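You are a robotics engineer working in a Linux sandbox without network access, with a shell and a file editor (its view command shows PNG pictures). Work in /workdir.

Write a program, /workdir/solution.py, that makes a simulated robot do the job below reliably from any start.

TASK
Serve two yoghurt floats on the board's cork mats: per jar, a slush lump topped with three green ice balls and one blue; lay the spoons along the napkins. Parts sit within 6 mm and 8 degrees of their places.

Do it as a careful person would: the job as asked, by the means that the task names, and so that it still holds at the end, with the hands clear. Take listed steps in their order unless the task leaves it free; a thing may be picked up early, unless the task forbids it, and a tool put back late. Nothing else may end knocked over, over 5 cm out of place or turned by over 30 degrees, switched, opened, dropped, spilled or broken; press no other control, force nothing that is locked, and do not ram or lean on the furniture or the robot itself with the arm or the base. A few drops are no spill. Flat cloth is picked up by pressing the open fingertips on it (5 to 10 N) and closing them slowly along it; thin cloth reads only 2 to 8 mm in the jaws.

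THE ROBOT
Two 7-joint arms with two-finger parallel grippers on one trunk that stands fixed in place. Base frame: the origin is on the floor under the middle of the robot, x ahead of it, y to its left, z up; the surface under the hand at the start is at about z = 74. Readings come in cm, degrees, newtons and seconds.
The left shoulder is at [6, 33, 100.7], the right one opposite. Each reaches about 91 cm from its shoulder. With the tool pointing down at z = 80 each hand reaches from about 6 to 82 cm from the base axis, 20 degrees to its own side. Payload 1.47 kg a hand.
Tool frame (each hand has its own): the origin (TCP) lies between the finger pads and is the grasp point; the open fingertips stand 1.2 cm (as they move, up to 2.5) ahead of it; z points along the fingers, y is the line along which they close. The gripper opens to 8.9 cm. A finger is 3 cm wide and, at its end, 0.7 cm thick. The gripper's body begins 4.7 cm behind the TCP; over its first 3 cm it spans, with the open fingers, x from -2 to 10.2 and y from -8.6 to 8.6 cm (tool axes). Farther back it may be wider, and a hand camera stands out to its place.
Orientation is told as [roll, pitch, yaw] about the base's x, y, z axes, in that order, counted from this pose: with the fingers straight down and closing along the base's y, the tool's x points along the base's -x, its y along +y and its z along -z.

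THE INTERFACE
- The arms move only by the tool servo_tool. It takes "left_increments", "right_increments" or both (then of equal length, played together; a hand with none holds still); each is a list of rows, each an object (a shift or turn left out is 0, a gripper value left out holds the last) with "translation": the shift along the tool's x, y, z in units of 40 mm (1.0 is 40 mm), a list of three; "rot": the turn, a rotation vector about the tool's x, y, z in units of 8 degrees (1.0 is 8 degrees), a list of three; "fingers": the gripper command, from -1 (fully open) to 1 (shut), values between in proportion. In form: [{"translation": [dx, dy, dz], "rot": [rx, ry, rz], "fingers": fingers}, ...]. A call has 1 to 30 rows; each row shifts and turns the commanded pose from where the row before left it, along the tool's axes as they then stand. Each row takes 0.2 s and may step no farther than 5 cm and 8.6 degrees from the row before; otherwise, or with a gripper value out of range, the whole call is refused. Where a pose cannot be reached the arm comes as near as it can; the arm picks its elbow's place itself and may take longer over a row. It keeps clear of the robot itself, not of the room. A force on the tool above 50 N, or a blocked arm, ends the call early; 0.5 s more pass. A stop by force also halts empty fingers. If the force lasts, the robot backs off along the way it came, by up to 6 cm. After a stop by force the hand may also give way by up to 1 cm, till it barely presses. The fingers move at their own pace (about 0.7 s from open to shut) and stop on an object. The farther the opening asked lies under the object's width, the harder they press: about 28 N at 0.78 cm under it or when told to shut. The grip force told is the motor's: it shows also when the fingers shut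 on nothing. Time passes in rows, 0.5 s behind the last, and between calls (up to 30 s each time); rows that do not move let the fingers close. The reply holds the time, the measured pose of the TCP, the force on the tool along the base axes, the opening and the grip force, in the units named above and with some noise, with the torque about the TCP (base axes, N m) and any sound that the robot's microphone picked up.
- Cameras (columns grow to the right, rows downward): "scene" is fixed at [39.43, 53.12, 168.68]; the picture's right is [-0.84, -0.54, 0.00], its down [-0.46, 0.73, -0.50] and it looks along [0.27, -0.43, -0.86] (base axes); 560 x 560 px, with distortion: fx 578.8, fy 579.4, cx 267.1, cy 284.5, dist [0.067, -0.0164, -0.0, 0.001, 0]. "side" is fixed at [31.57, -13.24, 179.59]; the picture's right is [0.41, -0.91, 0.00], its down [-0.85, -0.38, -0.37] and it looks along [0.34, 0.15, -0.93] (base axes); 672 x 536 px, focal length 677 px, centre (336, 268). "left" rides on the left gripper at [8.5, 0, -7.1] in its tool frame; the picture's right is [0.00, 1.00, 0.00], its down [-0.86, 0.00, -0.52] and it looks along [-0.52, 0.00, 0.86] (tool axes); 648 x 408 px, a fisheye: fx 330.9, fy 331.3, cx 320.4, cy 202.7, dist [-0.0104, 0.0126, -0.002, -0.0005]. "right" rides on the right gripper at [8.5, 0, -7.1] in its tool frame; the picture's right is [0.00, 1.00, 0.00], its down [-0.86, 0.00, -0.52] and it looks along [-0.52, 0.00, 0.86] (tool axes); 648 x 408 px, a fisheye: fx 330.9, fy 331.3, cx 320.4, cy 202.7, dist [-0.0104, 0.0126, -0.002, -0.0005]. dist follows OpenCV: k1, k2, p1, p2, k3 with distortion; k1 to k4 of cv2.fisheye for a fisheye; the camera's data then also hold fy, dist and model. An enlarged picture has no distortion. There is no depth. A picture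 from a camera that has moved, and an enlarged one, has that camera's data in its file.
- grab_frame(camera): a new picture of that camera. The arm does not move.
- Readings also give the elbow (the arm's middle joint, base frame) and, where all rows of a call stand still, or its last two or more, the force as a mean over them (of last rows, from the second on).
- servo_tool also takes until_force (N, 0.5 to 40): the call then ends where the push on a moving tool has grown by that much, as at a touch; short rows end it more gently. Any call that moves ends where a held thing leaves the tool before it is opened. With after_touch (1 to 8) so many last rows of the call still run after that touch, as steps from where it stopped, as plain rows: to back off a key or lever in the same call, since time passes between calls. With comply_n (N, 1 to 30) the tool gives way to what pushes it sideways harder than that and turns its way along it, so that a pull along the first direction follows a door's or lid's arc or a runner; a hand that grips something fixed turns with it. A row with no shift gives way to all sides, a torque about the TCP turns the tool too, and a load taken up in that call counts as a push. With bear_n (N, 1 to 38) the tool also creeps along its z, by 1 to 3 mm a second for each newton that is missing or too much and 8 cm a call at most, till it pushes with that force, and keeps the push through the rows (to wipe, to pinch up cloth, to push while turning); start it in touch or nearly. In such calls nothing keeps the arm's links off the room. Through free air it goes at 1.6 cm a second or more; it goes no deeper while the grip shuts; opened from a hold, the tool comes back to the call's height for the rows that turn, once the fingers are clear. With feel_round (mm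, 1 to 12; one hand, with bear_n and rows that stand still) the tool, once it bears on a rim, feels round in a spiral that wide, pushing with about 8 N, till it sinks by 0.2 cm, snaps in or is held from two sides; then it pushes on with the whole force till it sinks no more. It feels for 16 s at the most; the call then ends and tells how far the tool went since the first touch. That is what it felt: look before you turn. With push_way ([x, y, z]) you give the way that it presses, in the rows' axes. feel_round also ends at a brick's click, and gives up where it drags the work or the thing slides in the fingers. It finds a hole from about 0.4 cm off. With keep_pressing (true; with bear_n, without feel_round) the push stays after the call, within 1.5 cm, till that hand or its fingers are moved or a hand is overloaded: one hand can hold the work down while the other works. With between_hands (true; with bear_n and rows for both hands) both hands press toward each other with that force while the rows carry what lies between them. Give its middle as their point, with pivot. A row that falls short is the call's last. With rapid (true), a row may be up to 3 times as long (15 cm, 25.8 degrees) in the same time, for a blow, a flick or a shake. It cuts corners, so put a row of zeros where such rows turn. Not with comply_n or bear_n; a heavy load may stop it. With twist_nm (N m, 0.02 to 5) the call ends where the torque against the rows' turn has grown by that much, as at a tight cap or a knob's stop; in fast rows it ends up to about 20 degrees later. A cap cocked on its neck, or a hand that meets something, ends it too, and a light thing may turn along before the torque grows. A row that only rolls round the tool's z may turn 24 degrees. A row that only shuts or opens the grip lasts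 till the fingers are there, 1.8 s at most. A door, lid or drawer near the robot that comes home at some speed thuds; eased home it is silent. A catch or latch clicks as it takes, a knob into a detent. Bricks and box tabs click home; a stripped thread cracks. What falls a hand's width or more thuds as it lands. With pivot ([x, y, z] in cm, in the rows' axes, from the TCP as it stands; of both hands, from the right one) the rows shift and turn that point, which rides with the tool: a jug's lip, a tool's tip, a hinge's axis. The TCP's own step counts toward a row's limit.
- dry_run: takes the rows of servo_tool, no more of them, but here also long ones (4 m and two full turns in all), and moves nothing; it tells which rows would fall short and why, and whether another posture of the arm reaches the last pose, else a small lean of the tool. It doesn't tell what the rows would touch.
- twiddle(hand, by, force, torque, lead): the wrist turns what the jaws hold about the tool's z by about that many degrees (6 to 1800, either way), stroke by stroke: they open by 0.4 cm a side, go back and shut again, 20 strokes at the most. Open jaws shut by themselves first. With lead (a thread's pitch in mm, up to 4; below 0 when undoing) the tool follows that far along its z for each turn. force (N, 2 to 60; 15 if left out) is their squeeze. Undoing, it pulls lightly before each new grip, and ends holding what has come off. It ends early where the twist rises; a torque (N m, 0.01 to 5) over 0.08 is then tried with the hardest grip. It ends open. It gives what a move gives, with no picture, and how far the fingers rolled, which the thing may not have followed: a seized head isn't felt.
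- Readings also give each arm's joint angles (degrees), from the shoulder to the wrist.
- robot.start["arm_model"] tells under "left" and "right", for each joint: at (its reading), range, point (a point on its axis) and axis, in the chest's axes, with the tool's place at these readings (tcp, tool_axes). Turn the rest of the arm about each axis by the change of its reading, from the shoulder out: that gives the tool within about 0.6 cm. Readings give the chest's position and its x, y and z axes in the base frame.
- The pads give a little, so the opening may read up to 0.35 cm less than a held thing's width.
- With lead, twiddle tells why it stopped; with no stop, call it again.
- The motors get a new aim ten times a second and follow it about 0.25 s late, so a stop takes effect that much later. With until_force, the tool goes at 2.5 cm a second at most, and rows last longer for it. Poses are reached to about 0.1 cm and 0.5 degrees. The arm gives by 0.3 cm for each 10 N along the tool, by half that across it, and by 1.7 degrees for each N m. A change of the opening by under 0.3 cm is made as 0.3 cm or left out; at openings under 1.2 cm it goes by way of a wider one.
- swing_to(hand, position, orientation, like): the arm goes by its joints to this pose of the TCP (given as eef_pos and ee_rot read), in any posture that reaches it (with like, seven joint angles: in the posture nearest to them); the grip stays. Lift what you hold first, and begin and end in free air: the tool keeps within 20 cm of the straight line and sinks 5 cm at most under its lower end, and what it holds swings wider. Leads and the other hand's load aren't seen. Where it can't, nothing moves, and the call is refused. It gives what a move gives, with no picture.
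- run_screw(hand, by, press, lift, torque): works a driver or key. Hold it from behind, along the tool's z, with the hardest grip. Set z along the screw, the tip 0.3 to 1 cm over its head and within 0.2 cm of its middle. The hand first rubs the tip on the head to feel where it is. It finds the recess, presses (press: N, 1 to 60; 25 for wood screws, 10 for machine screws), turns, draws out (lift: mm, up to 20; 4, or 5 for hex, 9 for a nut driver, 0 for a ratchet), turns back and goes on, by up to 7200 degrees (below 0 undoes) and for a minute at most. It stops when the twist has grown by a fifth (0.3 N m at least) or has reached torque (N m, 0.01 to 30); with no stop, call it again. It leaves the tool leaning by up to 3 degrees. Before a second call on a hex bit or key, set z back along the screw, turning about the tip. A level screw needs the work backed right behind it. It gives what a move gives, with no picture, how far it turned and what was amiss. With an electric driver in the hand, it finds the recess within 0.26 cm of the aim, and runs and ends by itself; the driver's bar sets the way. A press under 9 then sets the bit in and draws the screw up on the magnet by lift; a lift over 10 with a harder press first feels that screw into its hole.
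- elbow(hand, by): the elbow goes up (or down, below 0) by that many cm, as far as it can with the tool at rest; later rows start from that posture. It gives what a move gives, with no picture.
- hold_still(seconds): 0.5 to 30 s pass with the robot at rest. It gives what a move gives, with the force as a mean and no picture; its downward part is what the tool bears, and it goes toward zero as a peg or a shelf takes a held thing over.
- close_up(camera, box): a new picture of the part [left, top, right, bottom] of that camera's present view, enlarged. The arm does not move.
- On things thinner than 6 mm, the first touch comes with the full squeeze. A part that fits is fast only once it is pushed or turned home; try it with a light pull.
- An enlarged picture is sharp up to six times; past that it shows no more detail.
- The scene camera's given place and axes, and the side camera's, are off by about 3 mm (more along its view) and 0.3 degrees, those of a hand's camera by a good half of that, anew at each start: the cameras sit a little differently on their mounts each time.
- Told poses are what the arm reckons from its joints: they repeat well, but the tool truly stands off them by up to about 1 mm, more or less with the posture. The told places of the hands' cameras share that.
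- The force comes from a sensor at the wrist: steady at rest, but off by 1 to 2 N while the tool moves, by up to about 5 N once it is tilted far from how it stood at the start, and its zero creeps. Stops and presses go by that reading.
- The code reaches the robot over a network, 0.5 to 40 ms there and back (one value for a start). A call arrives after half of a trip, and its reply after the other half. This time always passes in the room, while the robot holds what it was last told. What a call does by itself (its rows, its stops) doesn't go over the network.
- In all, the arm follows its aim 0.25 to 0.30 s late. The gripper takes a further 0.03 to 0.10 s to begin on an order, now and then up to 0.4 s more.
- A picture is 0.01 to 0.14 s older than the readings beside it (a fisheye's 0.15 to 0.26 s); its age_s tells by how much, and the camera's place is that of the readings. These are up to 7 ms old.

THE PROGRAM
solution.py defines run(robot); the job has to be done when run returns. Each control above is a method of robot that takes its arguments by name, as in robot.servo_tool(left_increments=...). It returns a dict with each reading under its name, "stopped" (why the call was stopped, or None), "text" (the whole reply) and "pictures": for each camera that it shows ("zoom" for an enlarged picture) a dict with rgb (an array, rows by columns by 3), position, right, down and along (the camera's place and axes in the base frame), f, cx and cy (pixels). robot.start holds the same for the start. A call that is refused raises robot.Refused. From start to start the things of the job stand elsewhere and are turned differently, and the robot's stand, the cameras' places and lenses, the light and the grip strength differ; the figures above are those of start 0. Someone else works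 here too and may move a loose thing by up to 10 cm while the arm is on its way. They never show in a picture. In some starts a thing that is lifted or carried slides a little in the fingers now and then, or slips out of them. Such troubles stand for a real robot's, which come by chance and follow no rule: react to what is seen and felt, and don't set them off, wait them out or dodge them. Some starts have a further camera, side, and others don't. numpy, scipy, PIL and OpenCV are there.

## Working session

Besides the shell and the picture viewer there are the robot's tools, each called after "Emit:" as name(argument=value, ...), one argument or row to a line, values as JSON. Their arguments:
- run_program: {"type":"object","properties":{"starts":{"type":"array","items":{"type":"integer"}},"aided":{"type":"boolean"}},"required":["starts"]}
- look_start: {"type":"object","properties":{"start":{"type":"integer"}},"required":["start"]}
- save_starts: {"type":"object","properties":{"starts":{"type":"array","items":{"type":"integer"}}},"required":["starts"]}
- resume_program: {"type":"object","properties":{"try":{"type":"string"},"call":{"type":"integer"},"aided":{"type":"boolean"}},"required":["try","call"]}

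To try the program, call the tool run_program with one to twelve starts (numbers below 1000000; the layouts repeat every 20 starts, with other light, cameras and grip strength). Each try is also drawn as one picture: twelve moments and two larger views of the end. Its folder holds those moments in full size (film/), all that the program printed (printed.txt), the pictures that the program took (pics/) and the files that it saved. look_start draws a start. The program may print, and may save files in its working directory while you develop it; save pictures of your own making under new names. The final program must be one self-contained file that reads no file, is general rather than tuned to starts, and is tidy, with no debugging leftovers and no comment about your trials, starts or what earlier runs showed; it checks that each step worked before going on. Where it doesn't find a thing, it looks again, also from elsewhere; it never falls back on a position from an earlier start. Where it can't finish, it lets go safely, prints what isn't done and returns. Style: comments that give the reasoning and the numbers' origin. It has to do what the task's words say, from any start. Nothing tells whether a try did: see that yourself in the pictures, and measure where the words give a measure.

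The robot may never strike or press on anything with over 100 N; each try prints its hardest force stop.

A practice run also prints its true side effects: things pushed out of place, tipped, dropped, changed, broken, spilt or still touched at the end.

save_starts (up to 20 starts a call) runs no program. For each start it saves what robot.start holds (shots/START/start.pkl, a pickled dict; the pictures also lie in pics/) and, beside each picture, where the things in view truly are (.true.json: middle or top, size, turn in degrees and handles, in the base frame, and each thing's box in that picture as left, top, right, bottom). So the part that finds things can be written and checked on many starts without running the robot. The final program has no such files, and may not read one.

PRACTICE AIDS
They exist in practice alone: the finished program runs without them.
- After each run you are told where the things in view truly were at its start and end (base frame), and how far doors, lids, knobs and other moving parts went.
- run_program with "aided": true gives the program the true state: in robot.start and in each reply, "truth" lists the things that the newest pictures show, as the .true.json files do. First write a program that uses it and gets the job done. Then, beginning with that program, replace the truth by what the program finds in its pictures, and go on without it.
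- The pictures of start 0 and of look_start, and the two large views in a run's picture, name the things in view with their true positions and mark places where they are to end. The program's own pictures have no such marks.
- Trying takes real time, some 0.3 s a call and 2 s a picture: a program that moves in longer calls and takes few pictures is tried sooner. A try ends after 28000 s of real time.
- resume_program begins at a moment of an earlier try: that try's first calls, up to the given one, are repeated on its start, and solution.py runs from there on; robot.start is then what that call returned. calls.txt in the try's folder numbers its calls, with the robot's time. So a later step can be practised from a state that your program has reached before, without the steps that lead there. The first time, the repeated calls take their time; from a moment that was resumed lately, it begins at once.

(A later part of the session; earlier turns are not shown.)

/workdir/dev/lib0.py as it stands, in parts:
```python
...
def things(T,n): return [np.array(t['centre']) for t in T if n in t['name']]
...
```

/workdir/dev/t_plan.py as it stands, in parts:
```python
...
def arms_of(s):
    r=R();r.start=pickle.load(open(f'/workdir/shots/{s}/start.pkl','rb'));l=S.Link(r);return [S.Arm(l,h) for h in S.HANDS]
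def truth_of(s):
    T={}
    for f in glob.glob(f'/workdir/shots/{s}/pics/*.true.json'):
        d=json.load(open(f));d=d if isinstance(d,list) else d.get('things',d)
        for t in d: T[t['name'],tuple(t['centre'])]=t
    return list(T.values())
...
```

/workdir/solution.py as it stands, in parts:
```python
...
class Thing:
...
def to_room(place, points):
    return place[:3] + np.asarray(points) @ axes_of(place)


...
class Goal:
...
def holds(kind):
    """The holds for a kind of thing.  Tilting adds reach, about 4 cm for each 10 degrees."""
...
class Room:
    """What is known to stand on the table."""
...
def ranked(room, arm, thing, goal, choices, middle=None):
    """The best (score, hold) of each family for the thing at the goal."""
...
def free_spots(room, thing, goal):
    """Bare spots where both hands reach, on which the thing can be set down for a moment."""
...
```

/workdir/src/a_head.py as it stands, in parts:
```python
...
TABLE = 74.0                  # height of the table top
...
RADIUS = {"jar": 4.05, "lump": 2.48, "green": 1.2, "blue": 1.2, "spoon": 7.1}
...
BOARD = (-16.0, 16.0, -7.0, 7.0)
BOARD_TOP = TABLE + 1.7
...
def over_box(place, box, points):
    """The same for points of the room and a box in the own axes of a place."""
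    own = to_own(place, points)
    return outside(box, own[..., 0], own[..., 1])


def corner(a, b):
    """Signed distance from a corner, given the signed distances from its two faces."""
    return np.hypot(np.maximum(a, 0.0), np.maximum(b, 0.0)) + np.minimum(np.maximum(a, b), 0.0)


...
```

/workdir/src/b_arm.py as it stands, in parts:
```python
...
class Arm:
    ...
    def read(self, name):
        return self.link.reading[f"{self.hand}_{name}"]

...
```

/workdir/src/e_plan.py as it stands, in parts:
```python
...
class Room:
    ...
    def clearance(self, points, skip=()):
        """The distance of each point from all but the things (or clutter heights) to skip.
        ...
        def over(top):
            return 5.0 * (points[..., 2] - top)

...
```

```bash
cd /workdir; cat src/c_view.py src/d_find.py
```

```text
# ---------------------------------------------------------------------------------------------
# Pictures.  Colours are log ratios to green, less those of the table, which takes the camera's
# cast out.  Measured so (red, blue): green ball (-.03, -.43), blue ball (-.20, .08), yoghurt and
# slush (.17, -.25), spoon handle (.28, -.38), board (.41, -.30), paper (.12, -.10).

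CAMERA = np.array([8.5, 0.0, -7.1])       # a hand camera's place in the tool frame
CELL = 0.25                               # side of a cell of the maps of the table
MAP_X, MAP_Y = np.meshgrid(np.arange(18.0, 100.0, CELL), np.arange(-70.0, 70.0, CELL),
                           indexing="ij")


def level(z):
    """The maps' cells as points at the height z."""
    return np.stack([MAP_X, MAP_Y, np.full_like(MAP_X, z)], -1)


def cells(points):
    """Map indices of points."""
    index = np.rint((points[..., :2] - [MAP_X[0, 0], MAP_Y[0, 0]]) / CELL).astype(int)
    index = np.clip(index, 0, np.array(MAP_X.shape) - 1)
    return index[..., 0], index[..., 1]


class View:
    """One picture of a hand camera, with the parts that the gripper covers marked as unseen."""

    def __init__(self, picture, pose, gap):
        self.picture, self.pose, self.gap = picture, pose, gap
        self.axes = np.array([picture["right"], picture["down"], picture["along"]])
        self.eye = np.array(picture["position"], float)
        self.rgb = cv2.GaussianBlur(np.asarray(picture["rgb"], np.float32), (0, 0), 0.7)
        self.chroma = np.log(self.rgb[..., ::2] + 8.0) - np.log(self.rgb[..., 1:2] + 8.0)
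        self.maps = {"light": self.rgb.mean(2) / 150.0,        # the table reads about 150
                     "burnt": np.float32(self.rgb.max(2) > 248)}
        rows, columns = np.indices(self.rgb.shape[:2])
        # The fisheye's corners are black and the gripper's body fills the lowest rows.
        self.seen = ((np.hypot(columns - picture["cx"], rows - picture["cy"]) < 335)
                     & (rows < 385)).astype(np.uint8)

    def calibrate(self, shift, cast):
        """Apply the camera's true place on its mount and the table's colour as it sees it."""
        self.eye = self.picture["position"] + tool_axes(self.pose) @ shift
        red, blue = np.moveaxis(self.chroma - np.float32(cast), 2, 0)
        light = self.maps["light"]
        self.maps.update(red=red, green=-red - blue, blue=blue - red, cream=red - blue,
                         tan=(red - blue) * light, tint=np.hypot(red, blue),
                         slush=red - blue + 0.4 * light, steel=red - blue - 0.5 * light,
                         line=cv2.morphologyEx(light, cv2.MORPH_BLACKHAT, np.ones((7, 7))))
        for part in gripper(self.gap)[:8]:
            self.hide(self.pose[:3] + part @ tool_axes(self.pose).T)
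        return self

    def project(self, points):
        """Pixel indices of points, by the fisheye model."""
        p = self.picture
        q = (points - self.eye) @ self.axes.T
        off = np.hypot(q[..., 0], q[..., 1]) + 1e-9
        angle = np.minimum(np.arctan2(off, q[..., 2]), 1.5)
        scale = angle * np.polyval([*p["dist"][::-1], 1.0], angle ** 2) / off
        pixels = q[..., :2] * scale[..., None] * [p["f"], p["fy"]] + [p["cx"], p["cy"]]
        return (pixels - 0.5).astype(np.float32)

    def hide(self, points):
        """Mark what lies behind a convex cloud of points as unseen."""
        hull = cv2.convexHull(np.rint(self.project(points)).astype(np.int32))
        cv2.fillConvexPoly(self.seen, hull, 0)
        cv2.polylines(self.seen, [hull], True, 0, 6)

    def sample(self, feature, points):
        """The feature at a 2-D array of points, and which of them are seen."""
        pixels = self.project(points)
        values = cv2.remap(self.maps[feature], pixels, None, cv2.INTER_LINEAR,
                           borderMode=cv2.BORDER_REPLICATE)
        return values, cv2.remap(self.seen, pixels, None, cv2.INTER_NEAREST) > 0


def top_view(views, feature, z):
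    """The feature on the level z as a map, mostly from the steepest views; 0 where unseen."""
    points = level(z)
    total, weights = 0.0, 1e-9
    for view in views:
        values, seen = view.sample(feature, points)
        weight = seen * ((view.eye[2] - z) / np.linalg.norm(points - view.eye, axis=-1)) ** 10
        weight *= 1.0 - 0.99 * view.sample("burnt", points)[0]
        total, weights = total + weight * values, weights + weight
    return np.float32(total / weights)


def matches(image, area, pattern, size, floor, spacing, yaws=(0.0,)):
    """Where in the area a map is higher within a pattern than on each of its sides, as (x, y, yaw),
    the best first.  pattern(u, v) gives the inner region and the sides, out to size."""
    x, y = np.meshgrid(*[np.arange(-size, size + CELL / 2, CELL)] * 2, indexing="ij")
    scores = []
    for c, s, _ in unit(np.asarray(yaws)):
        within, *sides = (np.float32(region / region.sum())
                          for region in pattern(c * x + s * y, c * y - s * x))
        scores.append(np.min([cv2.filter2D(image, -1, within - side) for side in sides], 0))
    best, turn = np.max(scores, 0) * area, np.argmax(scores, 0)
    found = []
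    while best.max() > floor and len(found) < 16:
        at = np.unravel_index(best.argmax(), best.shape)
        found.append((MAP_X[at], MAP_Y[at], yaws[turn[at]]))
        best[np.hypot(MAP_X - MAP_X[at], MAP_Y - MAP_Y[at]) < spacing] = 0.0
    return found


# ---------------------------------------------------------------------------------------------
# Fitting an outline to the edges in one or more views.

@dataclass
class Edge:
    """A chain of points with the feature higher on its left, as the camera sees it."""
    points: np.ndarray
    feature: str
    step: float               # a step in the feature that is clearly this edge
    rough: float = 0.04       # how far the true edge may wander from the chain
    form: str = "step"        # or "either" side higher, or a thin dark "line"


@dataclass
class Fit:
    place: np.ndarray
    agree: float              # share of the seen outline that has an edge where it should
    weakest: float            # the same for its worst edge, low also if that is hardly seen
    cover: float              # share of the outline that is seen, in the best view


def profiles(view, outline, place, offsets):
    """For each piece of the outline: edge strength across it, the blur of that, whether it is
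    seen, how each number of the place moves it, and which edge it belongs to."""
    edges = outline(view, place)
    nudged = [outline(view, place + nudge) for nudge in 0.01 * np.eye(len(place))]
    pitch = offsets[1] - offsets[0]
    for k, edge in enumerate(edges):
        middles = (edge.points[1:] + edge.points[:-1]) / 2
        rays = middles - view.eye
        across = np.cross(rays, np.diff(edge.points, axis=0))
        across /= np.linalg.norm(across, axis=1, keepdims=True)
        values, seen = view.sample(edge.feature,
                                   middles[:, None] + offsets[:, None] * across[:, None])
        blur = np.hypot(edge.rough, np.linalg.norm(rays, axis=1).mean() / view.picture["f"])
        width = blur / pitch
        order = 2 if edge.form == "line" else 1
        slope = ndimage.gaussian_filter1d(values, width, order=order, mode="nearest")
        # Scaled so that a sharp step, or a line as wide as the blur, reads its own height.
        strength = 2.5 * (-width) ** order * slope / edge.step
        if edge.form == "either":
            strength = np.abs(strength)
        moves = np.array([other[k].points - edge.points for other in nudged]) / 0.01
        levers = np.einsum("pnc,nc->np", (moves[:, 1:] + moves[:, :-1]) / 2, across)
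        yield (strength * seen, np.full(len(rays), blur), seen[:, len(offsets) // 2], levers,
               np.full(len(rays), k))


def fit(views, outline, guess, search, doubt):
    """The place near guess at which outline(view, place) lies on edges.  Each number is first
    searched within +-search, then all are refined, held to the guess within about doubt."""
    guess, search, doubt = (np.asarray(a, float) for a in (guess, search, doubt))
    place, pitch = guess.copy(), 0.04
    for stage in range(4):
        reach = 0.6 if stage else 0.6 + 1.5 * search[:3].max()
        offsets = pitch * np.arange(-int(reach / pitch), int(reach / pitch) + 1)
        parts = [[np.concatenate(a) for a in zip(*profiles(view, outline, place, offsets))]
                 for view in views]
        cover = max(part[2].mean() for part in parts)
        strength, blur, seen, levers, owner = (np.concatenate(a) for a in zip(*parts))
        if seen.sum() < 6:
            return Fit(guess, 0.0, 0.0, 0.0)
        if stage == 0:
            votes = ndimage.uniform_filter1d(np.tanh(np.maximum(strength, -0.2)), 3)
            trials = np.array(list(itertools.product(
                *[np.linspace(-s, s, 17) if s else [0.0] for s in search])), np.float32)
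            index = np.rint((trials @ np.float32(levers.T) - offsets[0]) / pitch).astype(int)
            totals = votes[np.arange(len(votes)), index.clip(0, len(offsets) - 1)].sum(1)
            place += trials[totals.argmax()]
            continue
        strength, blur, levers = strength[seen], blur[seen], levers[seen]
        near = strength * (np.abs(offsets) < (4.0 - 0.6 * stage) * blur[:, None])
        peak = near[:, 1:-1].argmax(1) + 1
        low, top, high = (strength[np.arange(len(peak)), peak + k] for k in (-1, 0, 1))
        between = np.clip((high - low) / np.maximum(4 * top - 2 * low - 2 * high, 1e-6), -1, 1)
        errors, change = offsets[peak] + pitch * between, np.zeros(len(place))
        for _ in range(5):
            misfit = (errors - levers @ change) / blur
            weight = np.clip(top, 0.0, 1.0) ** 2 / blur ** 2 / (1.0 + misfit ** 2) ** 2
            change = np.linalg.solve(levers.T * weight @ levers + np.diag(doubt ** -2.0),
                                     levers.T * weight @ errors + (guess - place) / doubt ** 2)
        place += change
    good = (top > 0.5) & (np.abs(misfit) < 1.5)
    shares = np.bincount(owner[seen], good, owner.max() + 1) / np.maximum(
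        np.bincount(owner, seen), 0.4 * np.bincount(owner))
    return Fit(place, good.mean(), shares.min(), cover)


def chain(a, b, step=0.3):
    return np.linspace(a, b, 2 + int(np.linalg.norm(np.subtract(b, a)) / step))


def loop(box, step=0.3):
    """A level box's outline, anticlockwise from above."""
    corners = [(box[i], box[j], 0.0) for i, j in ((0, 2), (1, 2), (1, 3), (0, 3), (0, 2))]
    return np.vstack([chain(a, b, step)[:-1] for a, b in zip(corners, corners[1:])]
                     + corners[:1])


CIRCLE = unit(np.linspace(0.0, 360.0, 61))


def silhouette(view, middle, radius, half, rounding):
    """The outline of an upright drum with rounded edges; a ball if all three sizes are equal."""
    ray = middle - view.eye
    distance = np.linalg.norm(ray)
    side = np.cross(ray, view.axes[1])
    side /= np.linalg.norm(side)
    lean = radius / distance
    normals = (CIRCLE[:, :2] @ [side, np.cross(side, ray / distance)] * np.sqrt(1 - lean ** 2)
               - lean * ray / distance)
    level = normals * [1.0, 1.0, 0.0]
    points = ((radius - rounding) * level / np.linalg.norm(level, axis=1, keepdims=True)
              + rounding * normals)
    points[:, 2] += (half - rounding) * np.tanh(8.0 * normals[:, 2])
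    return middle + points


def finger_outline(view, shift):
    """The edges of the fully open pads as they seem to stand if the camera is off its told place
    by shift.  That is some 0.15 cm on each axis, as much as a ball has to spare in a jar."""
    inner, outer, end, side = 4.465, 5.24, 1.075, 1.48
    pieces = (((-side, inner, end - 2.6), (-side, inner, end - 0.15)),
              ((0.15 - side, inner, end), (1.2, inner, end)),
              ((side, inner + 0.25, end), (side, inner + 0.6, end)),
              ((side, outer, end - 0.2), (side, outer, end - 2.2)))
    chains = [np.linspace(a, b, 13) for a, b in pieces]
    chains += [points[::-1] * [1.0, -1.0, 1.0] for points in chains]
    return [Edge(view.pose[:3] + (points - shift) @ tool_axes(view.pose).T, "light", 0.3, 0.02)
            for points in chains]


def table_cast(views):
    """The table's colour in a camera: it fills most of the working area."""
    points = level(TABLE)[48:240:4, 80:-80:4]
    colours = []
    for view in views:
        columns, rows = np.rint(view.project(points.reshape(-1, 3))).astype(int).T
        above_fingers = (rows >= 0) & (rows < 240) & (columns > 40) & (columns < 600)
        at = rows[above_fingers], columns[above_fingers]
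        colours.append(view.chroma[at][view.maps["burnt"][at] == 0])
    colours = np.concatenate(colours)
    cast = np.median(colours, 0)
    for _ in range(3):
        cast = np.median(colours[np.linalg.norm(colours - cast, axis=1) < 0.07], 0)
    return cast


# ---------------------------------------------------------------------------------------------
# Finding the things: a coarse match on a top view gives candidates, and one counts only if its
# whole outline then fits the pictures at a height where such a thing can lie.

def outline_of(kind):
    """The function that gives a thing's edges, for a view and a place.  Balls and lumps have no
    yaw; their fourth number is by how much they look larger than they usually do."""
    def ball(view, place):
        size, step = 1.15 + place[3], 0.2 if kind == "green" else 0.12
        return [Edge(silhouette(view, place[:3], size, size, size), kind, step, 0.03)]

    def lump(view, place):
        points = silhouette(view, place[:3], 2.55 + place[3], HALF[kind] + place[3], 0.9)
        return [Edge(points, "slush", 0.25, 0.08)]

    def jar(view, place):
        rim = place[:3] + RIM * CIRCLE + [0.0, 0.0, HALF[kind] - 0.1]
        return [Edge(rim, "light", 0.12, 0.07, "line")]

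    def spoon(view, place):
        u0, u1, v0, v1 = BOWL
        bowl = CIRCLE[::2] * [u1, (v1 - v0) / 2, 0.0] + [0.0, (v0 + v1) / 2, 0.1]
        return [Edge(to_room(place, loop(HANDLE, 0.2) + [0.0, 0.0, 0.2]), "tan", 0.1, 0.06),
                Edge(to_room(place, bowl), "steel", 0.2, 0.06, "either")]

    def board(view, place):
        cork = [MAT_RADIUS * CIRCLE + [u, 0.0, 0.0] for u in MATS]
        return ([Edge(to_room(place, loop(box)), "light", 0.5) for box in NAPKINS]
                + [Edge(to_room(place, mat), "tan", 0.2, 0.15) for mat in cork])

    def card(view, place):
        top = 6.0 * np.array([np.tan(np.radians(CARD_LEAN)), 0.0, 1.0])
        left, right = np.array([[0.0, CARD_HALF, 0.0], [0.0, -CARD_HALF, 0.0]])
        return [Edge(to_room(place, chain(a, b, 0.5)), "light", 0.15, 0.15)
                for a, b in ((left + top, left), (left, right), (right, right + top))]

    return {"jar": jar, "lump": lump, "spoon": spoon, "board": board, "card": card}.get(kind, ball)


def nearest(views, place, count):
    """The views that show a place from nearest, of those that show it at all."""
    around = place[:3] + 2.0 * CIRCLE[None, ::10]
    showing = [view for view in views if view.sample("light", around)[1].mean() > 0.3]
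    return sorted(showing, key=lambda view: np.linalg.norm(view.eye - place[:3]))[:count]


def looks_like(view, kind, place):
    """Whether the colour within a fitted outline is that of the kind."""
    middle, radius = {"jar": (-1.0, 2.0), "lump": (0.5, 1.6)}.get(kind, (0.0, 0.8))
    points = np.linspace(0.2, 1.0, 4)[:, None, None] * radius * CIRCLE[::4] + [0.0, 0.0, middle]
    if kind == "spoon":
        points = chain((0.0, -6.0, 0.4), (0.0, 1.0, 0.4))[None]

    def colour(feature):
        values, seen = view.sample(feature, to_room(place, points))
        return np.median(values[seen]) if seen.any() else np.nan

    if not colour("light") > 0.55:            # the dish and the board are darker than any of them
        return False
    if kind in BALLS:
        return colour(kind) > (0.25 if kind == "green" else 0.13)
    if kind == "spoon":
        return colour("cream") > 0.35 and colour("green") > -0.05
    creamy = colour("cream") > 0.28 and colour("red") < 0.27 and colour("green") < 0.22
    return creamy or colour("burnt") > 0.5


def refit(views, kind, guess, search=0.6):
    """The fit of a thing that lies about at the guess, or None if it is not there."""
    spoon = kind == "spoon"
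    guess = np.r_[guess[:3], guess[3] if spoon else 0.0]
    found = fit(views, outline_of(kind), guess, (search, search, 0.0, 5.0 * spoon),
                (1.0, 1.0, 0.5, 10.0) if spoon else (1.0, 1.0, 0.2, 0.04))
    enough = 0.4 if kind in BALLS else 0.55       # the balls' colours tell much by themselves
    print("   ", kind, guess.round(1), found, looks_like(views[-1], kind, found.place)) if DEBUG else 0
    if (found.weakest > enough and found.cover > 0.5 and looks_like(views[-1], kind, found.place)
            and abs(found.place[2] - guess[2]) < 2.0):
        return found
    return None


def ring(inner, outer):
    return lambda u, v: (np.hypot(u, v) >= inner) & (np.hypot(u, v) <= outer)


def candidates(views, kind, area):
    """Rough places where a thing of the kind may lie."""
    def blobs(feature, z, top, radius, floor):
        image = np.clip(top_view(views, feature, z) / top, 0.0, 1.0)
        within, around = ring(0.0, 0.85 * radius), ring(radius + 0.4, radius + 1.0)
        found = matches(image, area, lambda u, v: (within(u, v), around(u, v)), radius + 1.0, floor,
                        1.6 * radius)
        return [np.array([x, y, z, 0.0]) for x, y, _ in found]

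    z = TABLE + HALF[kind]
    if kind in BALLS:
        return blobs(kind, z, 0.35 if kind == "green" else 0.22, RADIUS[kind], 0.25)
    if kind == "lump":
        return blobs("slush", z + 0.4, 0.9, RADIUS[kind], 0.15)
    if kind == "jar":
        image = np.clip(top_view(views, "line", z + HALF[kind]) / 0.2, 0.0, 1.0)
        on, inner, outer = ring(3.0, 3.4), ring(2.3, 2.7), ring(3.7, 4.1)
        found = matches(image, area, lambda u, v: (on(u, v), inner(u, v), outer(u, v)), 4.25, 0.1, 2.0)
        return [np.array([x, y, z, 0.0]) for x, y, _ in found]

    def handle(u, v):
        return [outside((middle - 0.3, middle + 0.3, -4.4, 4.4), u, v) < 0.0
                for middle in (0.0, -1.0, 1.0)]

    z += 1.4                  # most likely it lies on its rest
    found = matches(top_view(views, "tan", z), area, handle, 4.75, 0.04, 2.5, np.arange(0, 180, 6.0))
    back = (HANDLE[2] + HANDLE[3]) / 2
    return [np.r_[[x, y, z] - back * unit(yaw + end + 90.0), yaw + end]
            for x, y, yaw in found for end in (0.0, 180.0)]


def find(views, kind, area):
    """The places of all things of a kind that the views show, the clearest first.  The views are
    tried singly, as the two cameras disagree by up to 0.4 cm from afar."""
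    fits = []
    for guess in candidates(views, kind, area):
        tries = (refit([view], kind, guess, 1.0) for view in nearest(views, guess, 3))
        fits += itertools.islice(filter(None, tries), 1)
    places, grips = [], []
    for found in sorted(fits, key=lambda found: -found.weakest):
        grip = to_room(found.place, [0.0, -2.7 if kind == "spoon" else 0.0, 0.0])
        if all(apart(grip, other) > min(1.5 * RADIUS[kind], 3.0) for other in grips):
            places.append(found.place)
            grips.append(grip)
    return places


def fit_board(views, guess, search):
    found = fit(views, outline_of("board"), guess, (search, search, 0.0, 4.0 * search),
                (1.0, 1.0, 0.01, 5.0))
    return found.place if found.agree > 0.6 and found.cover > 0.2 else None


def find_board(views, area):
    """The board is the one large reddish thing; its pale napkins tell its ends apart."""
    def pattern(u, v):
        edge = outside(BOARD, u, v)
        paper = np.min([outside(box, u, v) for box in NAPKINS], 0) < 0.0
        return (edge < 0.0) & ~paper, paper | ((edge > 0.0) & (edge < 1.0))

    image = np.clip((top_view(views, "red", BOARD_TOP) - 0.12) / 0.2, 0.0, 1.0)
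    for x, y, yaw in matches(image, area, pattern, 18.5, 0.3, 5.0, np.arange(0, 360, 8.0))[:3]:
        place = fit_board(views, [x, y, BOARD_TOP, yaw], 1.5)
        if place is not None:
            return place
    return None


def find_card(views, area):
    """The card is the only pale thing that wide; it faces the robot."""
    def pattern(u, v):
        edge = outside((0.0, 3.0, -CARD_HALF, CARD_HALF), u, v)
        return edge < 0.0, (edge > 0.0) & (edge < 2.0) & (u < 3.0)

    image = np.clip(top_view(views, "cream", TABLE) / 0.15, 0.0, 1.0)
    for x, y, yaw in matches(image, area, pattern, 23.5, 0.3, 5.0, np.arange(-30, 31, 3.0))[:3]:
        found = fit(views, outline_of("card"), [x, y, TABLE, yaw], (1.0, 1.5, 0.0, 2.0),
                    (1.0, 1.0, 0.01, 3.0))
        if found.agree > 0.4:
            return found.place
    return None


def bare_table(views):
    """The cells that show nothing but the table, and the table's whole top."""
    light = top_view(views, "light", TABLE)
    bare = (top_view(views, "tint", TABLE) < 0.085) & (light > 0.65 * np.median(light))
    labels = ndimage.label(ndimage.binary_opening(bare, iterations=4))[0]
    largest = labels == np.bincount(labels[labels > 0], minlength=1).argmax()
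    top = np.zeros(bare.shape, np.uint8)
    cv2.fillConvexPoly(top, cv2.convexHull(cv2.findNonZero(np.uint8(largest))), 1)
    return bare, ndimage.binary_erosion(top, iterations=4)
DEBUG=False
```

```bash
cd /workdir; cat src/e_plan.py dev/t_plan.py
```

```text
# ---------------------------------------------------------------------------------------------
# What stands on the table, and the choice of hand, hold and way.

TRAVEL = 90.0                 # TCP height at which the hand and a held lump clear a served jar
ABOVE_RIM = 0.2               # the fingers don't fit into a jar with a load: they stop this high
BETWEEN_FORKS = -2.8          # v of the one place where a spoon on its rest can be taken
LOW_TOP, REST_TOP = TABLE + 0.9, TABLE + 2.5
HEADINGS = np.arange(0.0, 360.0, 15.0)


@dataclass
class Jaws:
    """Openings for one kind of thing.  The pads press with 33 N for each cm by which the asked
    opening lies under the read one: some 4 N on ice and slush, well below the 7 N that dent."""
    wide: float               # on the way down to it
    asked: float              # to hold it
    holding: tuple            # what the opening reads with it in the grip
    loose: float              # to let it go


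JAWS = {"jar": Jaws(OPEN, 0.0, (7.1, 8.3), OPEN), "lump": Jaws(6.6, 4.6, (4.4, 5.2), 5.6),
        "green": Jaws(4.0, 2.05, (1.9, 2.6), 3.0), "spoon": Jaws(2.6, 0.0, (0.5, 1.4), 2.2)}
JAWS["blue"] = JAWS["green"]


@dataclass
class Goal:
    place: np.ndarray
    jar: Thing = None         # the jar that the thing goes into, if any


@dataclass
class Hold:
    """How the hand stands to a thing."""
    middle: np.ndarray        # the thing's middle in the tool frame
    heading: float            # for a spoon, counted from the spoon's yaw
    tilt: float
    roll: float
    cost: float
    family: tuple             # a thing taken by one hold can be put down by any of its family


def holds(kind):
    """The holds for a kind of thing.  Tilting adds reach, about 4 cm for each 10 degrees."""
    end = tip(np.mean(JAWS[kind].holding))
    found = []

    def add(on_thing, in_tool, headings, tilt, roll, cost, family):
        axes = tool_axes([0.0, 0.0, 0.0, headings[0], tilt, roll])
        middle = np.array(in_tool) - np.array(on_thing) @ axes
        found.extend(Hold(middle, heading, tilt, roll, cost, family) for heading in headings)

    for tilt in np.arange(-24.0, 49.0, 8.0) if kind == "spoon" else np.arange(0.0, 41.0, 8.0):
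        sin, cos = np.sin(np.radians(tilt)), np.cos(np.radians(tilt))
        cost = (tilt / 24.0) ** 2
        if kind == "jar":
            # As near the belly as the rim allows: there is room for 5.55 cm behind the tips.
            below_rim = min(5.1, (5.55 - 3.33 * sin) / cos)
            add((0, 0, HALF[kind] - below_rim), (0, 0, end), HEADINGS, tilt, 0.0, 2 * cost, tilt)
        elif kind == "lump":
            # By its upper half, so that it hangs well into the jar's mouth before it is let go.
            add((0, 0, 0.5 * PAD * sin - 0.1), (0, 0, end), HEADINGS, tilt, 0.0, 2 * cost, tilt)
        elif kind in BALLS:
            # The pads' lowest corners go 0.95 below its middle, or less if it lies in a hollow.
            for low, extra in ((0.95, 0.0), (0.55, 1.5)):
                depth = min(0.8, (low - PAD * (1.0 - sin) * sin) / cos)
                if depth > 0.3:
                    add((0, 0, 0), (-PAD * sin, 0, end - depth), HEADINGS, tilt, 0.0,
                        cost + extra, None)
        else:
            # By the handle, the pads' lowest corners 0.2 above its underside.  Beside a jar the
            # gripper is too wide, so it has to stand or lean toward one end of the spoon.
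            for v, heading, roll in itertools.product((BETWEEN_FORKS, -5.4, -0.2), (90.0, 270.0),
                                                      (0.0, -10.0, 10.0)):
                add((0, v, PAD * abs(sin) - 0.3 + 0.01 * abs(roll)), (0, 0, end), [heading], tilt,
                    roll, 0.5 * cost + 0.15 * abs(roll) + 0.3 * abs(v - BETWEEN_FORKS),
                    (v, heading, tilt, roll))
    return found


class Room:
    """What is known to stand on the table."""

    def __init__(self):
        self.things, self.board, self.card = [], None, None
        self.area = None          # the map's cells in which things can lie
        self.clutter = {}         # the distance from other things, by their height

    def loose(self, kind):
        return [thing for thing in self.things if thing.kind == kind and not thing.served]

    def map_clutter(self, views, bare):
        """Whatever is neither bare table nor known is the dish or the mould, both 0.9 high, or
        the spoons' wooden rest, whose forks are 2.5 high."""
        taken = ~bare & self.area & (over_box(self.board, BOARD, level(TABLE)) > 1.5)
        for thing in self.things:
            distance = np.hypot(MAP_X - thing.place[0], MAP_Y - thing.place[1])
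            if thing.kind == "jar":
                taken &= distance > 7.5           # seen from the side it hides that much table
            elif thing.kind in BALLS and taken[(distance > 2.2) & (distance < 3.0)].mean() < 0.5:
                taken &= distance > 2.2
        wood = taken & (top_view(views, "red", TABLE) > 0.25)
        self.clutter = {}
        for top, region in ((LOW_TOP, ndimage.binary_closing(taken, iterations=4)),
                            (REST_TOP, wood)):
            region = ndimage.binary_opening(region, np.ones((6, 6)))
            if region.any():
                self.clutter[top] = CELL * (ndimage.distance_transform_edt(~region) - 1.0)

    def resting(self, kind, place):
        """The place with the height that a thing has when it lies there."""
        def within(top, point):
            return top in self.clutter and self.clutter[top][cells(point)] < 0.0

        point = to_room(place, [0.0, BETWEEN_FORKS if kind == "spoon" else 0.0, 0.0])
        if over_box(self.board, BOARD, point) < 0.0:
            on_mat = min(apart(to_own(self.board, point), (u, 0.0)) for u in MATS) < (
                2.3 if kind in BALLS else 0.8 if kind == "jar" else 0.0)
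            floor = BOARD_TOP - MAT_DEPTH * on_mat
        elif kind == "spoon" and within(REST_TOP, point):
            floor = TABLE + 1.6
        else:                                     # the dish's floor and the mould's hollows
            floor = TABLE + 0.45 * (kind != "jar" and within(LOW_TOP, point))
        return np.r_[place[:2], floor + HALF[kind], place[3]]

    def on_rest(self, kind, place):
        return (kind == "spoon" and place[2] > TABLE + 1.3
                and over_box(self.board, BOARD, place[:3]) > 0.0)

    def clearance(self, points, skip=()):
        """The distance of each point from all but the things (or clutter heights) to skip.
        Heights are known better than outlines, so room above a flat thing counts five times."""
        def over(top):
            return 5.0 * (points[..., 2] - top)

        def own(place):
            return np.moveaxis(to_own(place, points), -1, 0)

        room = np.minimum(over(TABLE), corner(over_box(self.board, BOARD, points), over(BOARD_TOP)))
        for top, distance in self.clutter.items():
            if top not in skip:
                room = np.minimum(room, corner(distance[cells(points)], over(top)))
        if self.card is not None:
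            u, v, z = own(self.card)
            lean = np.radians(CARD_LEAN)
            before = corner(z * np.sin(lean) - u * np.cos(lean), np.abs(v) - CARD_HALF)
            room = np.minimum(room, corner(before, z - CARD_HEIGHT))
        low, high = points.reshape(-1, 3).min(0) - 12.0, points.reshape(-1, 3).max(0) + 12.0
        for thing in self.things:
            if thing in skip or (thing.place[:3] < low).any() or (thing.place[:3] > high).any():
                continue
            u, v, z = own(thing.place)
            if thing.kind == "spoon":
                beside = np.minimum(outside(HANDLE, u, v), outside(BOWL, u, v))
            elif thing.kind == "jar":
                beside = np.hypot(u, v) - np.interp(z, (-0.6, 4.6), (RADIUS["jar"], RIM + 0.15))
            else:
                beside = np.hypot(u, v) - RADIUS[thing.kind]
            room = np.minimum(room, corner(beside, 2.0 * (z - HALF[thing.kind])))
        return room

    def room_at(self, poses, cloud, skip=()):
        """The least clearance of a cloud of tool-frame points at each pose."""
        points = poses[:, None, :3] + np.einsum("nij,pj->npi", tool_axes(poses), cloud)
        return self.clearance(points, skip).min(1)


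def pose_for(arm, kind, hold, goal, middle=None):
    """The pose in which the hand takes or lets go a thing at the goal."""
    heading = hold.heading + (goal.place[3] if kind == "spoon" else 0.0)
    bearing = arm.bearing(goal.place)
    pose = pose_with(goal.place[:3], hold.middle if middle is None else middle,
                     bearing + wrap(heading - bearing), hold.tilt, hold.roll)
    if goal.jar is not None:
        corner_of_pad = tool_axes(pose) @ [-PAD, 0.0, tip(JAWS[kind].asked)]
        pose[2] = goal.jar.place[2] + HALF["jar"] + ABOVE_RIM - corner_of_pad[2]
    return pose


def raised(pose, z=TRAVEL):
    return shifted(pose, [0.0, 0.0, max(z - pose[2], 0.0)])


def rate(room, arm, poses, gaps, skip):
    """How well each pose suits the arm: 0 at best, -inf if it is out of reach or has no room.
    All obstacles stand on the table, so the way straight down to a free pose is free."""
    slack = np.minimum(arm.slack(poses), arm.slack([raised(pose) for pose in poses]))
    clear = np.zeros(len(poses))
    if (slack > 0.0).any():
        cloud = np.vstack(gripper(gaps[0]) + gripper(gaps[1])[0:8:4])
        clear[slack > 0.0] = room.room_at(poses[slack > 0.0], cloud, skip)
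    twist = np.abs(poses[:, 3] - arm.bearing(poses))
    score = -(2.0 * np.maximum(1.5 - clear, 0.0) ** 2 + 0.5 * np.maximum(2.0 - slack, 0.0)
              + (twist / 150.0) ** 2)
    return np.where(clear > 0.15, score, -np.inf)


def ranked(room, arm, thing, goal, choices, middle=None):
    """The best (score, hold) of each family for the thing at the goal."""
    jaws = JAWS[thing.kind]
    skip = [thing] + [other for other in room.things if goal.jar and other.served]
    if room.on_rest(thing.kind, goal.place):
        choices = [hold for hold in choices if hold.family[0] == BETWEEN_FORKS]
        skip.append(REST_TOP)
    poses = np.array([pose_for(arm, thing.kind, hold, goal, middle) for hold in choices])
    scores = rate(room, arm, poses, (jaws.wide, np.mean(jaws.holding)), skip)
    best = {}
    for score, hold in zip(scores - [hold.cost for hold in choices], choices):
        if score > best.get(hold.family, (-np.inf,))[0]:
            best[hold.family] = score, hold
    return best


@dataclass
class Plan:
    score: float
    arm: Arm
    thing: Thing
    hold: Hold
    goal: Goal


def plan_move(room, arms, things, goal):
    """The best way to bring one of the things to the goal.  If no hand can do it well in one go,
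    the plan ends at a free spot of the table from which it can be taken anew."""
    kind = things[0].kind
    choices = holds(kind)

    def options(thing, at):
        return [ranked(room, arm, thing, at, choices) for arm in arms]

    def join(thing, first, last, at):
        plans = [Plan(score + put[family][0], arm, thing, hold, at)
                 for arm, take, put in zip(arms, first, last)
                 for family, (score, hold) in take.items() if family in put]
        return max(plans, key=lambda plan: plan.score, default=Plan(-np.inf, None, thing, None, at))

    takes = {thing: options(thing, Goal(thing.place)) for thing in things}
    puts = options(things[0], goal)
    best = max((join(thing, takes[thing], puts, goal) for thing in things),
               key=lambda plan: plan.score)
    detour = 8.0              # what a second handling costs, in the units of the scores
    if best.score < -detour:
        thing = max(things, key=lambda thing: max(
            [score for take in takes[thing] for score, _ in take.values()], default=-np.inf))
        for spot in itertools.islice(free_spots(room, thing, goal), 60 if kind == "spoon" else 8):
            there = options(thing, spot)
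            first = join(thing, takes[thing], there, spot)
            first.score += join(thing, there, puts, goal).score - detour
            best = max(best, first, key=lambda plan: plan.score)
    return best if np.isfinite(best.score) else None


def free_spots(room, thing, goal):
    """Bare spots where both hands reach, on which the thing can be set down for a moment."""
    points = np.array(list(itertools.product(np.arange(32.0, 70.0, 3.0), np.arange(-24.0, 25.0, 3.0),
                                             [TABLE + 0.8])))
    spare = room.clearance(points) - RADIUS[thing.kind]
    spare[~room.area[cells(points)]] = 0.0
    merit = np.minimum(spare, 3.5) - 0.05 * np.hypot(points[:, 0] - 45.0, 2.0 * points[:, 1])
    for k in np.argsort(-merit):
        if spare[k] > 1.0:
            for yaw in np.arange(0.0, 360.0, 30.0) if thing.kind == "spoon" else [0.0]:
                yield Goal(np.r_[points[k, :2], TABLE + HALF[thing.kind], yaw])


def route(room, arm, goal, cloud, heights, skip=()):
    """Waypoints to a pose: up, across and down, as low and as straight as there is room for."""
    start = arm.aim
    across = unit(np.degrees(np.arctan2(*(goal - start)[1::-1])) + 90.0)
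    ways = sorted(itertools.product(heights, (0.0, -8.0, 8.0, -15.0, 15.0, -24.0, 24.0),
                                    (0.5, 0.25, 0.75)),
                  key=lambda way: way[0] + 0.12 * abs(way[1]))
    best = -np.inf, None
    for height, aside, part in ways:
        first, last = raised(start, height), raised(goal, height)
        middle = shifted(first + part * (last - first), aside * across)
        poses = np.vstack([np.linspace(a, b, 3 + int(np.abs(b - a).max() / 2.0))
                           for a, b in ((first, middle), (middle, last))])
        room_left = room.room_at(poses, cloud, skip)
        # Where the way begins or ends in a tight place, it need not be roomier than that.
        margin = min(room_left.min() - min(1.5, room_left[0], room_left[-1]) + 0.2,
                     arm.slack(poses).min() + 0.8)
        if margin > best[0]:
            best = margin, [first, middle, last, goal] if aside else [first, last, goal]
        if margin > 0.0:
            break
    return best[1]
from t_find import *
import pickle
class R: pass
def arms_of(s):
    r=R();r.start=pickle.load(open(f'/workdir/shots/{s}/start.pkl','rb'));l=S.Link(r);return [S.Arm(l,h) for h in S.HANDS]
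def truth_of(s):
    T={}
    for f in glob.glob(f'/workdir/shots/{s}/pics/*.true.json'):
        d=json.load(open(f));d=d if isinstance(d,list) else d.get('things',d)
        for t in d: T[t['name'],tuple(t['centre'])]=t
    return list(T.values())
def simulate(room,arms):
    b=room.board;out=[];jars=[]
    def do(kind,goal):
        for leg in range(3):
            if not room.loose(kind): out.append(kind[0]+'?');return
            p=S.plan_move(room,arms,room.loose(kind),goal)
            if p is None: out.append(kind[0]+'FAIL');return
            if kind=='spoon' or p.score<-3 or p.goal is not goal: out.append(f"{kind[0]}{p.arm.hand[0].upper()}{p.hold.tilt:.0f}"+(f"r{p.hold.roll:.0f}" if p.hold.roll else '')+(f"v{p.hold.family[0]}h{p.hold.heading:.0f}" if kind=='spoon' else '')+f"({p.score:.0f})"+('' if p.goal is goal else '>>'))
            p.thing.place=p.goal.place.copy()
            if p.goal is goal: p.thing.served=True;return p.thing
    for u in S.MATS: jars.append(do('jar',S.Goal(np.r_[S.to_room(b,[u,0,4.1]),0])))
    if None in jars: return out
    for j in jars: do('lump',S.Goal(j.place+[0,0,.1,0],j))
    for j in jars:
        for k,a in S.TOPPING: do(k,S.Goal(j.place+np.r_[1.7*S.unit(b[3]+a)+[0,0,2.6],0],j))
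    for n in S.NAPKINS: do('spoon',S.Goal(np.r_[S.to_room(b,[n[0]+2,.1,.5]),b[3]]))
    return out
def room_of(vs):
    room=S.Room();bare,room.area=S.bare_table(vs);room.card=S.find_card(vs,room.area);hide_card(vs,room.card)
    room.area&=S.over_box(room.card,(0,99,-21,21),S.level(74))>1
    room.board=S.find_board(vs,room.area)
    room.things=[S.Thing(k,p) for k in ('jar','lump','green','blue','spoon') for p in S.find(vs,k,room.area)]
    room.map_clutter(vs,bare)
    for t in room.things:
        if t.kind!='spoon': t.place=room.resting(t.kind,t.place)
    return room
if __name__=='__main__':
  if sys.argv[1]=='s':
    ims=[]
    for run in SURVEYS:
        s=int(run.split('start')[1]);t0=time.time();room=room_of(views_of(survey(run)));t1=time.time()
        im=np.dstack([room.area*120]+[(d<=0)*255 for d in room.clutter.values()]);ims.append(np.uint8(im[::-1,::-1]))
        print(s,len(room.things),*simulate(room,arms_of(s)),round(t1-t0),round(time.time()-t1))
    from mont import mont;mont(ims,'/workdir/m.png',4,400)
  else:
    for s in range(20):
        T=truth_of(s);room=S.Room();room.area=S.MAP_X>0
        room.board=[np.r_[t['centre'][:2],75.7,t['yaw']] for t in T if t['name']=='serving board'][0]
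        room.things=[S.Thing(NAME[t['name']],np.r_[t['centre'],t['yaw']]) for t in T if t['name'] in NAME and t['name']!='serving board']
        print(s,room.board[[0,1,3]].round(),*simulate(room,arms_of(s)))
```

```bash
cd /workdir; cat dev/t_find.py dev/data.py dev/survey_run.py; cat mont.py
```

```text
from data import *
import solution as S,time
np.set_printoptions(precision=2,suppress=True,linewidth=200)
NAME={'glass jar':'jar','slush lump':'lump','green ice ball':'green','blue ice ball':'blue','float spoon':'spoon','serving board':'board'}
def views_of(log):
    out=[]
    for h in ('left','right'):
        vs=[S.View(l['pic'],np.array(l['pose']),l['gap']) for l in log if l['key'][0]==h]
        f=S.fit(vs,S.finger_outline,[0,0,0],[.5,.5,.5],[.3,.3,.3]);c=S.table_cast(vs)
        out+=[v.calibrate(f.place,c) for v in vs]
    return out
def hide_card(vs,card):
    top=S.CARD_HEIGHT*np.array([np.tan(np.radians(S.CARD_LEAN)),0,1.])
    for v in vs:
        for y in np.arange(-21,21,3.):
            P=np.array([[0,yy,0]+top*t for yy in (y,y+3) for t in np.linspace(0,1,8)])
            v.hide(S.to_room(card,P))
if __name__=='__main__':
  E={};S.DEBUG=len(sys.argv)>2
  for run in SURVEYS:
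    if len(sys.argv)>1 and not run.endswith('start'+sys.argv[1]): continue
    log=survey(run); T=list({(t['name'],tuple(t['centre'])):t for l in log for t in l['truth']}.values())
    t0=time.time();vs=views_of(log)
    card=S.find_card(vs);print(run[-5:],'card',card,round(S.refit.last.agree,2),end=' ')
    hide_card(vs,card)
    b=S.find_board(vs);tb=[t for t in T if t['name']=='serving board'][0]
    print('board',(b-np.r_[tb['centre'],tb['yaw']])[:2],round(S.wrap(b[3]-tb['yaw']),1),round(S.refit.last.agree,2))
    for k in sys.argv[2:] or ('jar','lump','green','blue','spoon'):
        P=S.find(vs,k);tt=[np.r_[t['centre'],t['yaw']] for t in T if NAME.get(t['name'])==k]
        o=[]
        for t in tt:
            m=[p for p in P if S.apart(p,t)<1.5]
            if not m: o.append('MISS%s'%t)
            else: E.setdefault(k,[]).append(np.r_[(m[0]-t)[:3],S.wrap(m[0][3]-t[3])*(k=='spoon')])
        o+=['FALSE%s'%p for p in P if min(S.apart(p,t) for t in tt)>=1.5]
        if o: print('  ',k,*o)
  for k,e in E.items(): print(k,len(e),np.mean(e,0),np.std(e,0),np.abs(e).max(0))
import sys,glob,json,os,numpy as np,cv2
sys.path.insert(0,'/workdir/dev');sys.path.insert(0,'/workdir')
from cam import *
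def survey(run):
    log=json.load(open(run+'/log.json'))
    fs=sorted(f for f in glob.glob(run+'/pics/*.png') if not os.path.basename(f).startswith('000'))
    assert len(fs)==len(log),(run,len(fs),len(log))
    for l,f in zip(log,fs): l['file']=f; l['pic']=load(f)
    return log
SURVEYS=sorted(glob.glob('/workdir/runs/010_*')+glob.glob('/workdir/runs/011_*'))
CAM=np.array([8.5,0,-7.1])
def run(robot):
    link=Link(robot);L,R=Arm(link,'left'),Arm(link,'right');log=[]
    # camera place (left hand), heading, tilt; the right hand takes the mirrored list half a round later
    V=[(44,38,0,18),(69,38,0,26),(70,12,-10,26),(45,12,-10,18)]
    def pose(a,i):
        x,y,h,t=V[i];s=SIDE[a.hand]
        return pose_with([x,y*s,111],CAM,h*s,t)
    for i,j in ((0,0),(1,1),(2,1),(1,2),(0,3),(3,0)):
        new=[a for a,k in ((L,i),(R,j)) if (a.hand,k) not in [l['key'] for l in log]]
        st=link.together({L:pose(L,i),R:pose(R,j)})
        L.settle();R.sync()
        for a,k in ((L,i),(R,j)):
            if a in new:
                d=robot.grab_frame(camera=a.hand)
                log.append(dict(key=(a.hand,k),pose=a.aim.tolist(),gap=a.gap,truth=d.get('truth')))
                e=a.aim-pose(a,k)

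    json.dump(log,open('log.json','w'))

import sys,cv2,numpy as np
def mont(files,out,cols=3,w=640):
    ims=[]
    for f in files:
        im=cv2.imread(f) if isinstance(f,str) else f
        im=cv2.resize(im,(w,int(im.shape[0]*w/im.shape[1])),interpolation=cv2.INTER_AREA if im.shape[1]>w else cv2.INTER_CUBIC)
        if isinstance(f,str): cv2.putText(im,f.split('/')[-1],(3,14),0,0.5,(0,0,255),1)
        ims.append(im)
    h=max(i.shape[0] for i in ims)
    ims=[np.vstack([i,np.zeros((h-i.shape[0],w,3),np.uint8)]) for i in ims]
    while len(ims)%cols: ims.append(ims[0]*0)
    cv2.imwrite(out,np.vstack([np.hstack(ims[i:i+cols]) for i in range(0,len(ims),cols)]))
if __name__=='__main__':
    mont(sys.argv[4:],sys.argv[1],int(sys.argv[2]),int(sys.argv[3]))
```

View /workdir/start0/pics/000_scene.png

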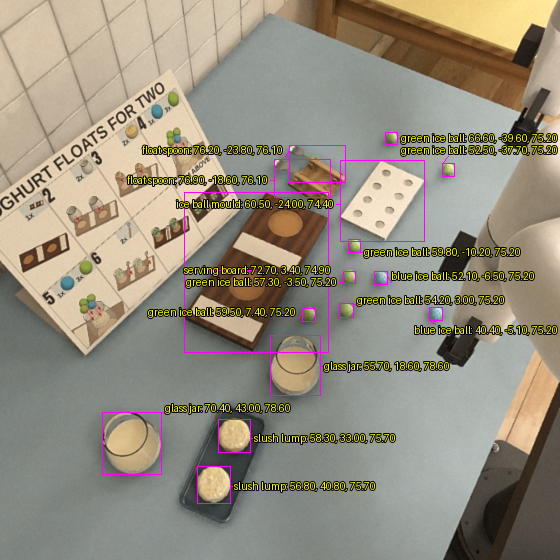

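```bash
cd /workdir; cat > build.sh <<'E'
#!/bin/sh
cd /workdir; cat src/[a-z]_*.py > solution.py
E
chmod +x build.sh; ./build.sh; cd dev; cat > t_relay.py <<'E'
from t_plan import *
s=int(sys.argv[1]);T=truth_of(s);room=S.Room();room.area=S.MAP_X>0
b=room.board=[np.r_[t['centre'][:2],75.7,t['yaw']] for t in T if t['name']=='serving board'][0]
room.things=[S.Thing('spoon',np.r_[t['centre'],t['yaw']]) for t in T if t['name']=='float spoon']
print([t.place for t in room.things])
room.things+=[S.Thing('jar',np.r_[S.to_room(b,[u,0,4.1]),0],True) for u in S.MATS]
arms=arms_of(s);ch=S.holds('spoon')
for n in S.NAPKINS:
    g=S.Goal(np.r_[S.to_room(b,[n[0]+2,.1,.5]),b[3]])
    for a in arms: print('put',a.hand,{tuple(map(float,k)):round(float(v[0]),1) for k,v in S.ranked(room,a,room.things[0],g,ch).items() if v[0]>-8})
for t in room.things[:2]:
    for a in arms: print('take',a.hand,{tuple(map(float,k)):round(float(v[0]),1) for k,v in S.ranked(room,a,t,S.Goal(t.place),ch).items() if k[3]==0})
sp=list(S.free_spots(room,room.things[0],g));print(len(sp),[x.place for x in sp[:3]])
for a in arms: print('spot',a.hand,{tuple(map(float,k)):round(float(v[0]),1) for k,v in S.ranked(room,a,t,sp[3],ch).items() if k[3]==0})
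E
python3 t_relay.py 0
```

```text
[array([ 76.9, -18.6,  76.1, -97. ]), array([ 76.2, -23.8,  76.1, -97. ])]
put left {(-0.2, 270.0, 40.0, 0.0): -4.2, (-0.2, 270.0, 48.0, 0.0): -3.3}
put right {(-0.2, 270.0, 40.0, 0.0): -4.2, (-0.2, 270.0, 48.0, 0.0): -3.3}
put left {(-0.2, 270.0, 40.0, 0.0): -4.2, (-0.2, 270.0, 40.0, -10.0): -7.3, (-2.8, 270.0, 48.0, -10.0): -6.2, (-0.2, 270.0, 48.0, 0.0): -3.3, (-0.2, 270.0, 48.0, -10.0): -7.0}
put right {(-0.2, 270.0, 40.0, 0.0): -4.2, (-0.2, 270.0, 48.0, 0.0): -3.3, (-0.2, 270.0, 48.0, -10.0): -7.4}
take left {(-2.8, 90.0, 48.0, 0.0): -2.5}
take right {(-2.8, 90.0, 0.0, 0.0): -1.6, (-2.8, 90.0, 8.0, 0.0): -1.2, (-2.8, 90.0, 16.0, 0.0): -1.3, (-2.8, 90.0, 24.0, 0.0): -1.5, (-2.8, 90.0, 32.0, 0.0): -1.5, (-2.8, 90.0, 40.0, 0.0): -1.6, (-2.8, 90.0, 48.0, 0.0): -2.0}
take left {}
take right {(-2.8, 90.0, 0.0, 0.0): -0.0, (-2.8, 90.0, 8.0, 0.0): -0.1, (-2.8, 90.0, 16.0, 0.0): -0.2, (-2.8, 90.0, 24.0, 0.0): -0.5, (-2.8, 90.0, 32.0, 0.0): -0.9, (-2.8, 90.0, 40.0, 0.0): -1.4, (-2.8, 90.0, 48.0, 0.0): -2.0}
0 []Traceback (most recent call last):
  File "/workdir/dev/t_relay.py", line 14, in <module>
    for a in arms: print('spot',a.hand,{tuple(map(float,k)):round(float(v[0]),1) for k,v in S.ranked(room,a,t,sp[3],ch).items() if k[3]==0})
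                                                                                                              ~~^^^
IndexError: list index out of range
```

```bash
cd /workdir; python3 - <<'E'
import re
p='src/e_plan.py';s=open(p).read()
s=s.replace("""        room = np.minimum(over(TABLE), corner(over_box(self.board, BOARD, points), over(BOARD_TOP)))
""","""        room = corner(over_box(self.board, BOARD, points), over(BOARD_TOP))
        if TABLE not in skip:
            room = np.minimum(room, over(TABLE))
""")
s=s.replace("spare = room.clearance(points) - RADIUS[thing.kind]","spare = room.clearance(points, (TABLE, thing)) - RADIUS[thing.kind]")
s=s.replace("""                                             [TABLE + 0.8])))""","""                                             [TABLE])))""")
open(p,'w').write(s)
p='src/d_find.py';s=open(p).read()
s=re.sub(r'    print\("   ", kind.*\n','',s).replace("DEBUG=False\n","").replace("DEBUG=False","")
open(p,'w').write(s)
E
./build.sh; cd dev; time python3 t_plan.py t
```

```text
0 [73.  3. 95.] lL24(-4) sR0v-2.8h90(-15)>> sL48v-0.2h270(-7) sR8v-2.8h90(-17)>> sL48v-0.2h270(-7)
1 [ 56.   6. -85.] sR24v-2.8h90(-2) sR24v-2.8h90(-2)
2 [  65.    2. -178.] sR0v-2.8h90(-11)>> sL24v-2.8h90(-2) sR24v-2.8h90(-2)
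3 [ 60.   4. -92.] sR24v-2.8h90(-2) sR24v-2.8h90(-2)
4 [63. -0. -3.] jL24(-4) sR24v-2.8h90(-2) sR32v-2.8h90(-3)
5 [ 58.   5. -90.] sR24v-2.8h90(-2) sR24v-2.8h90(-2)
6 [44.  3. 10.] sR24v-2.8h90(-2) sR24v-2.8h90(-2)
7 [ 58.  10. -90.] sR24v-2.8h90(-2) sR24v-2.8h90(-2)
8 [ 58.  -5. -90.] sR24v-2.8h90(-2) sR24v-2.8h90(-2)
9 [ 62.  -2. -97.] jL24(-4) jL24(-4) sR24v-2.8h90(-2) sR24v-2.8h90(-2)
10 [ 46.   8. 162.] sL32v-2.8h90(-3) sR-24v-2.8h270(-3)
11 [ 69.  17. -84.] sR32v-2.8h90(-3) sR24v-2.8h90(-2)
12 [ 57.   9. -89.] sR24v-2.8h90(-2) sR24v-2.8h90(-2)
13 [ 62.   4. -84.] sR24v-2.8h90(-2) sR24v-2.8h90(-2)
14 [56.  9.  0.] sR24v-2.8h90(-2) sR24v-2.8h90(-2)
15 [49.  9.  0.] sR24v-2.8h90(-2) sR24v-2.8h90(-2)
16 [68. 16. 99.] gL32(-4) gR32(-4) bL32(-3) sR0v-2.8h90(-15)>> sL48v-0.2h270(-7) sR8v-2.8h90(-12)>> sL-8v-5.4h270(-4)
17 [64. -7.  5.] sR24v-2.8h90(-2) sR40r-10v-2.8h90(-10)
18 [ 57.   6. -87.] sR24v-2.8h90(-2) sR24v-2.8h90(-2)
19 [  41.   -2. -169.] sR24v-2.8h90(-2) sR24v-2.8h90(-3)
real	1m2.732s
user	0m59.116s
sys	0m3.530s
```

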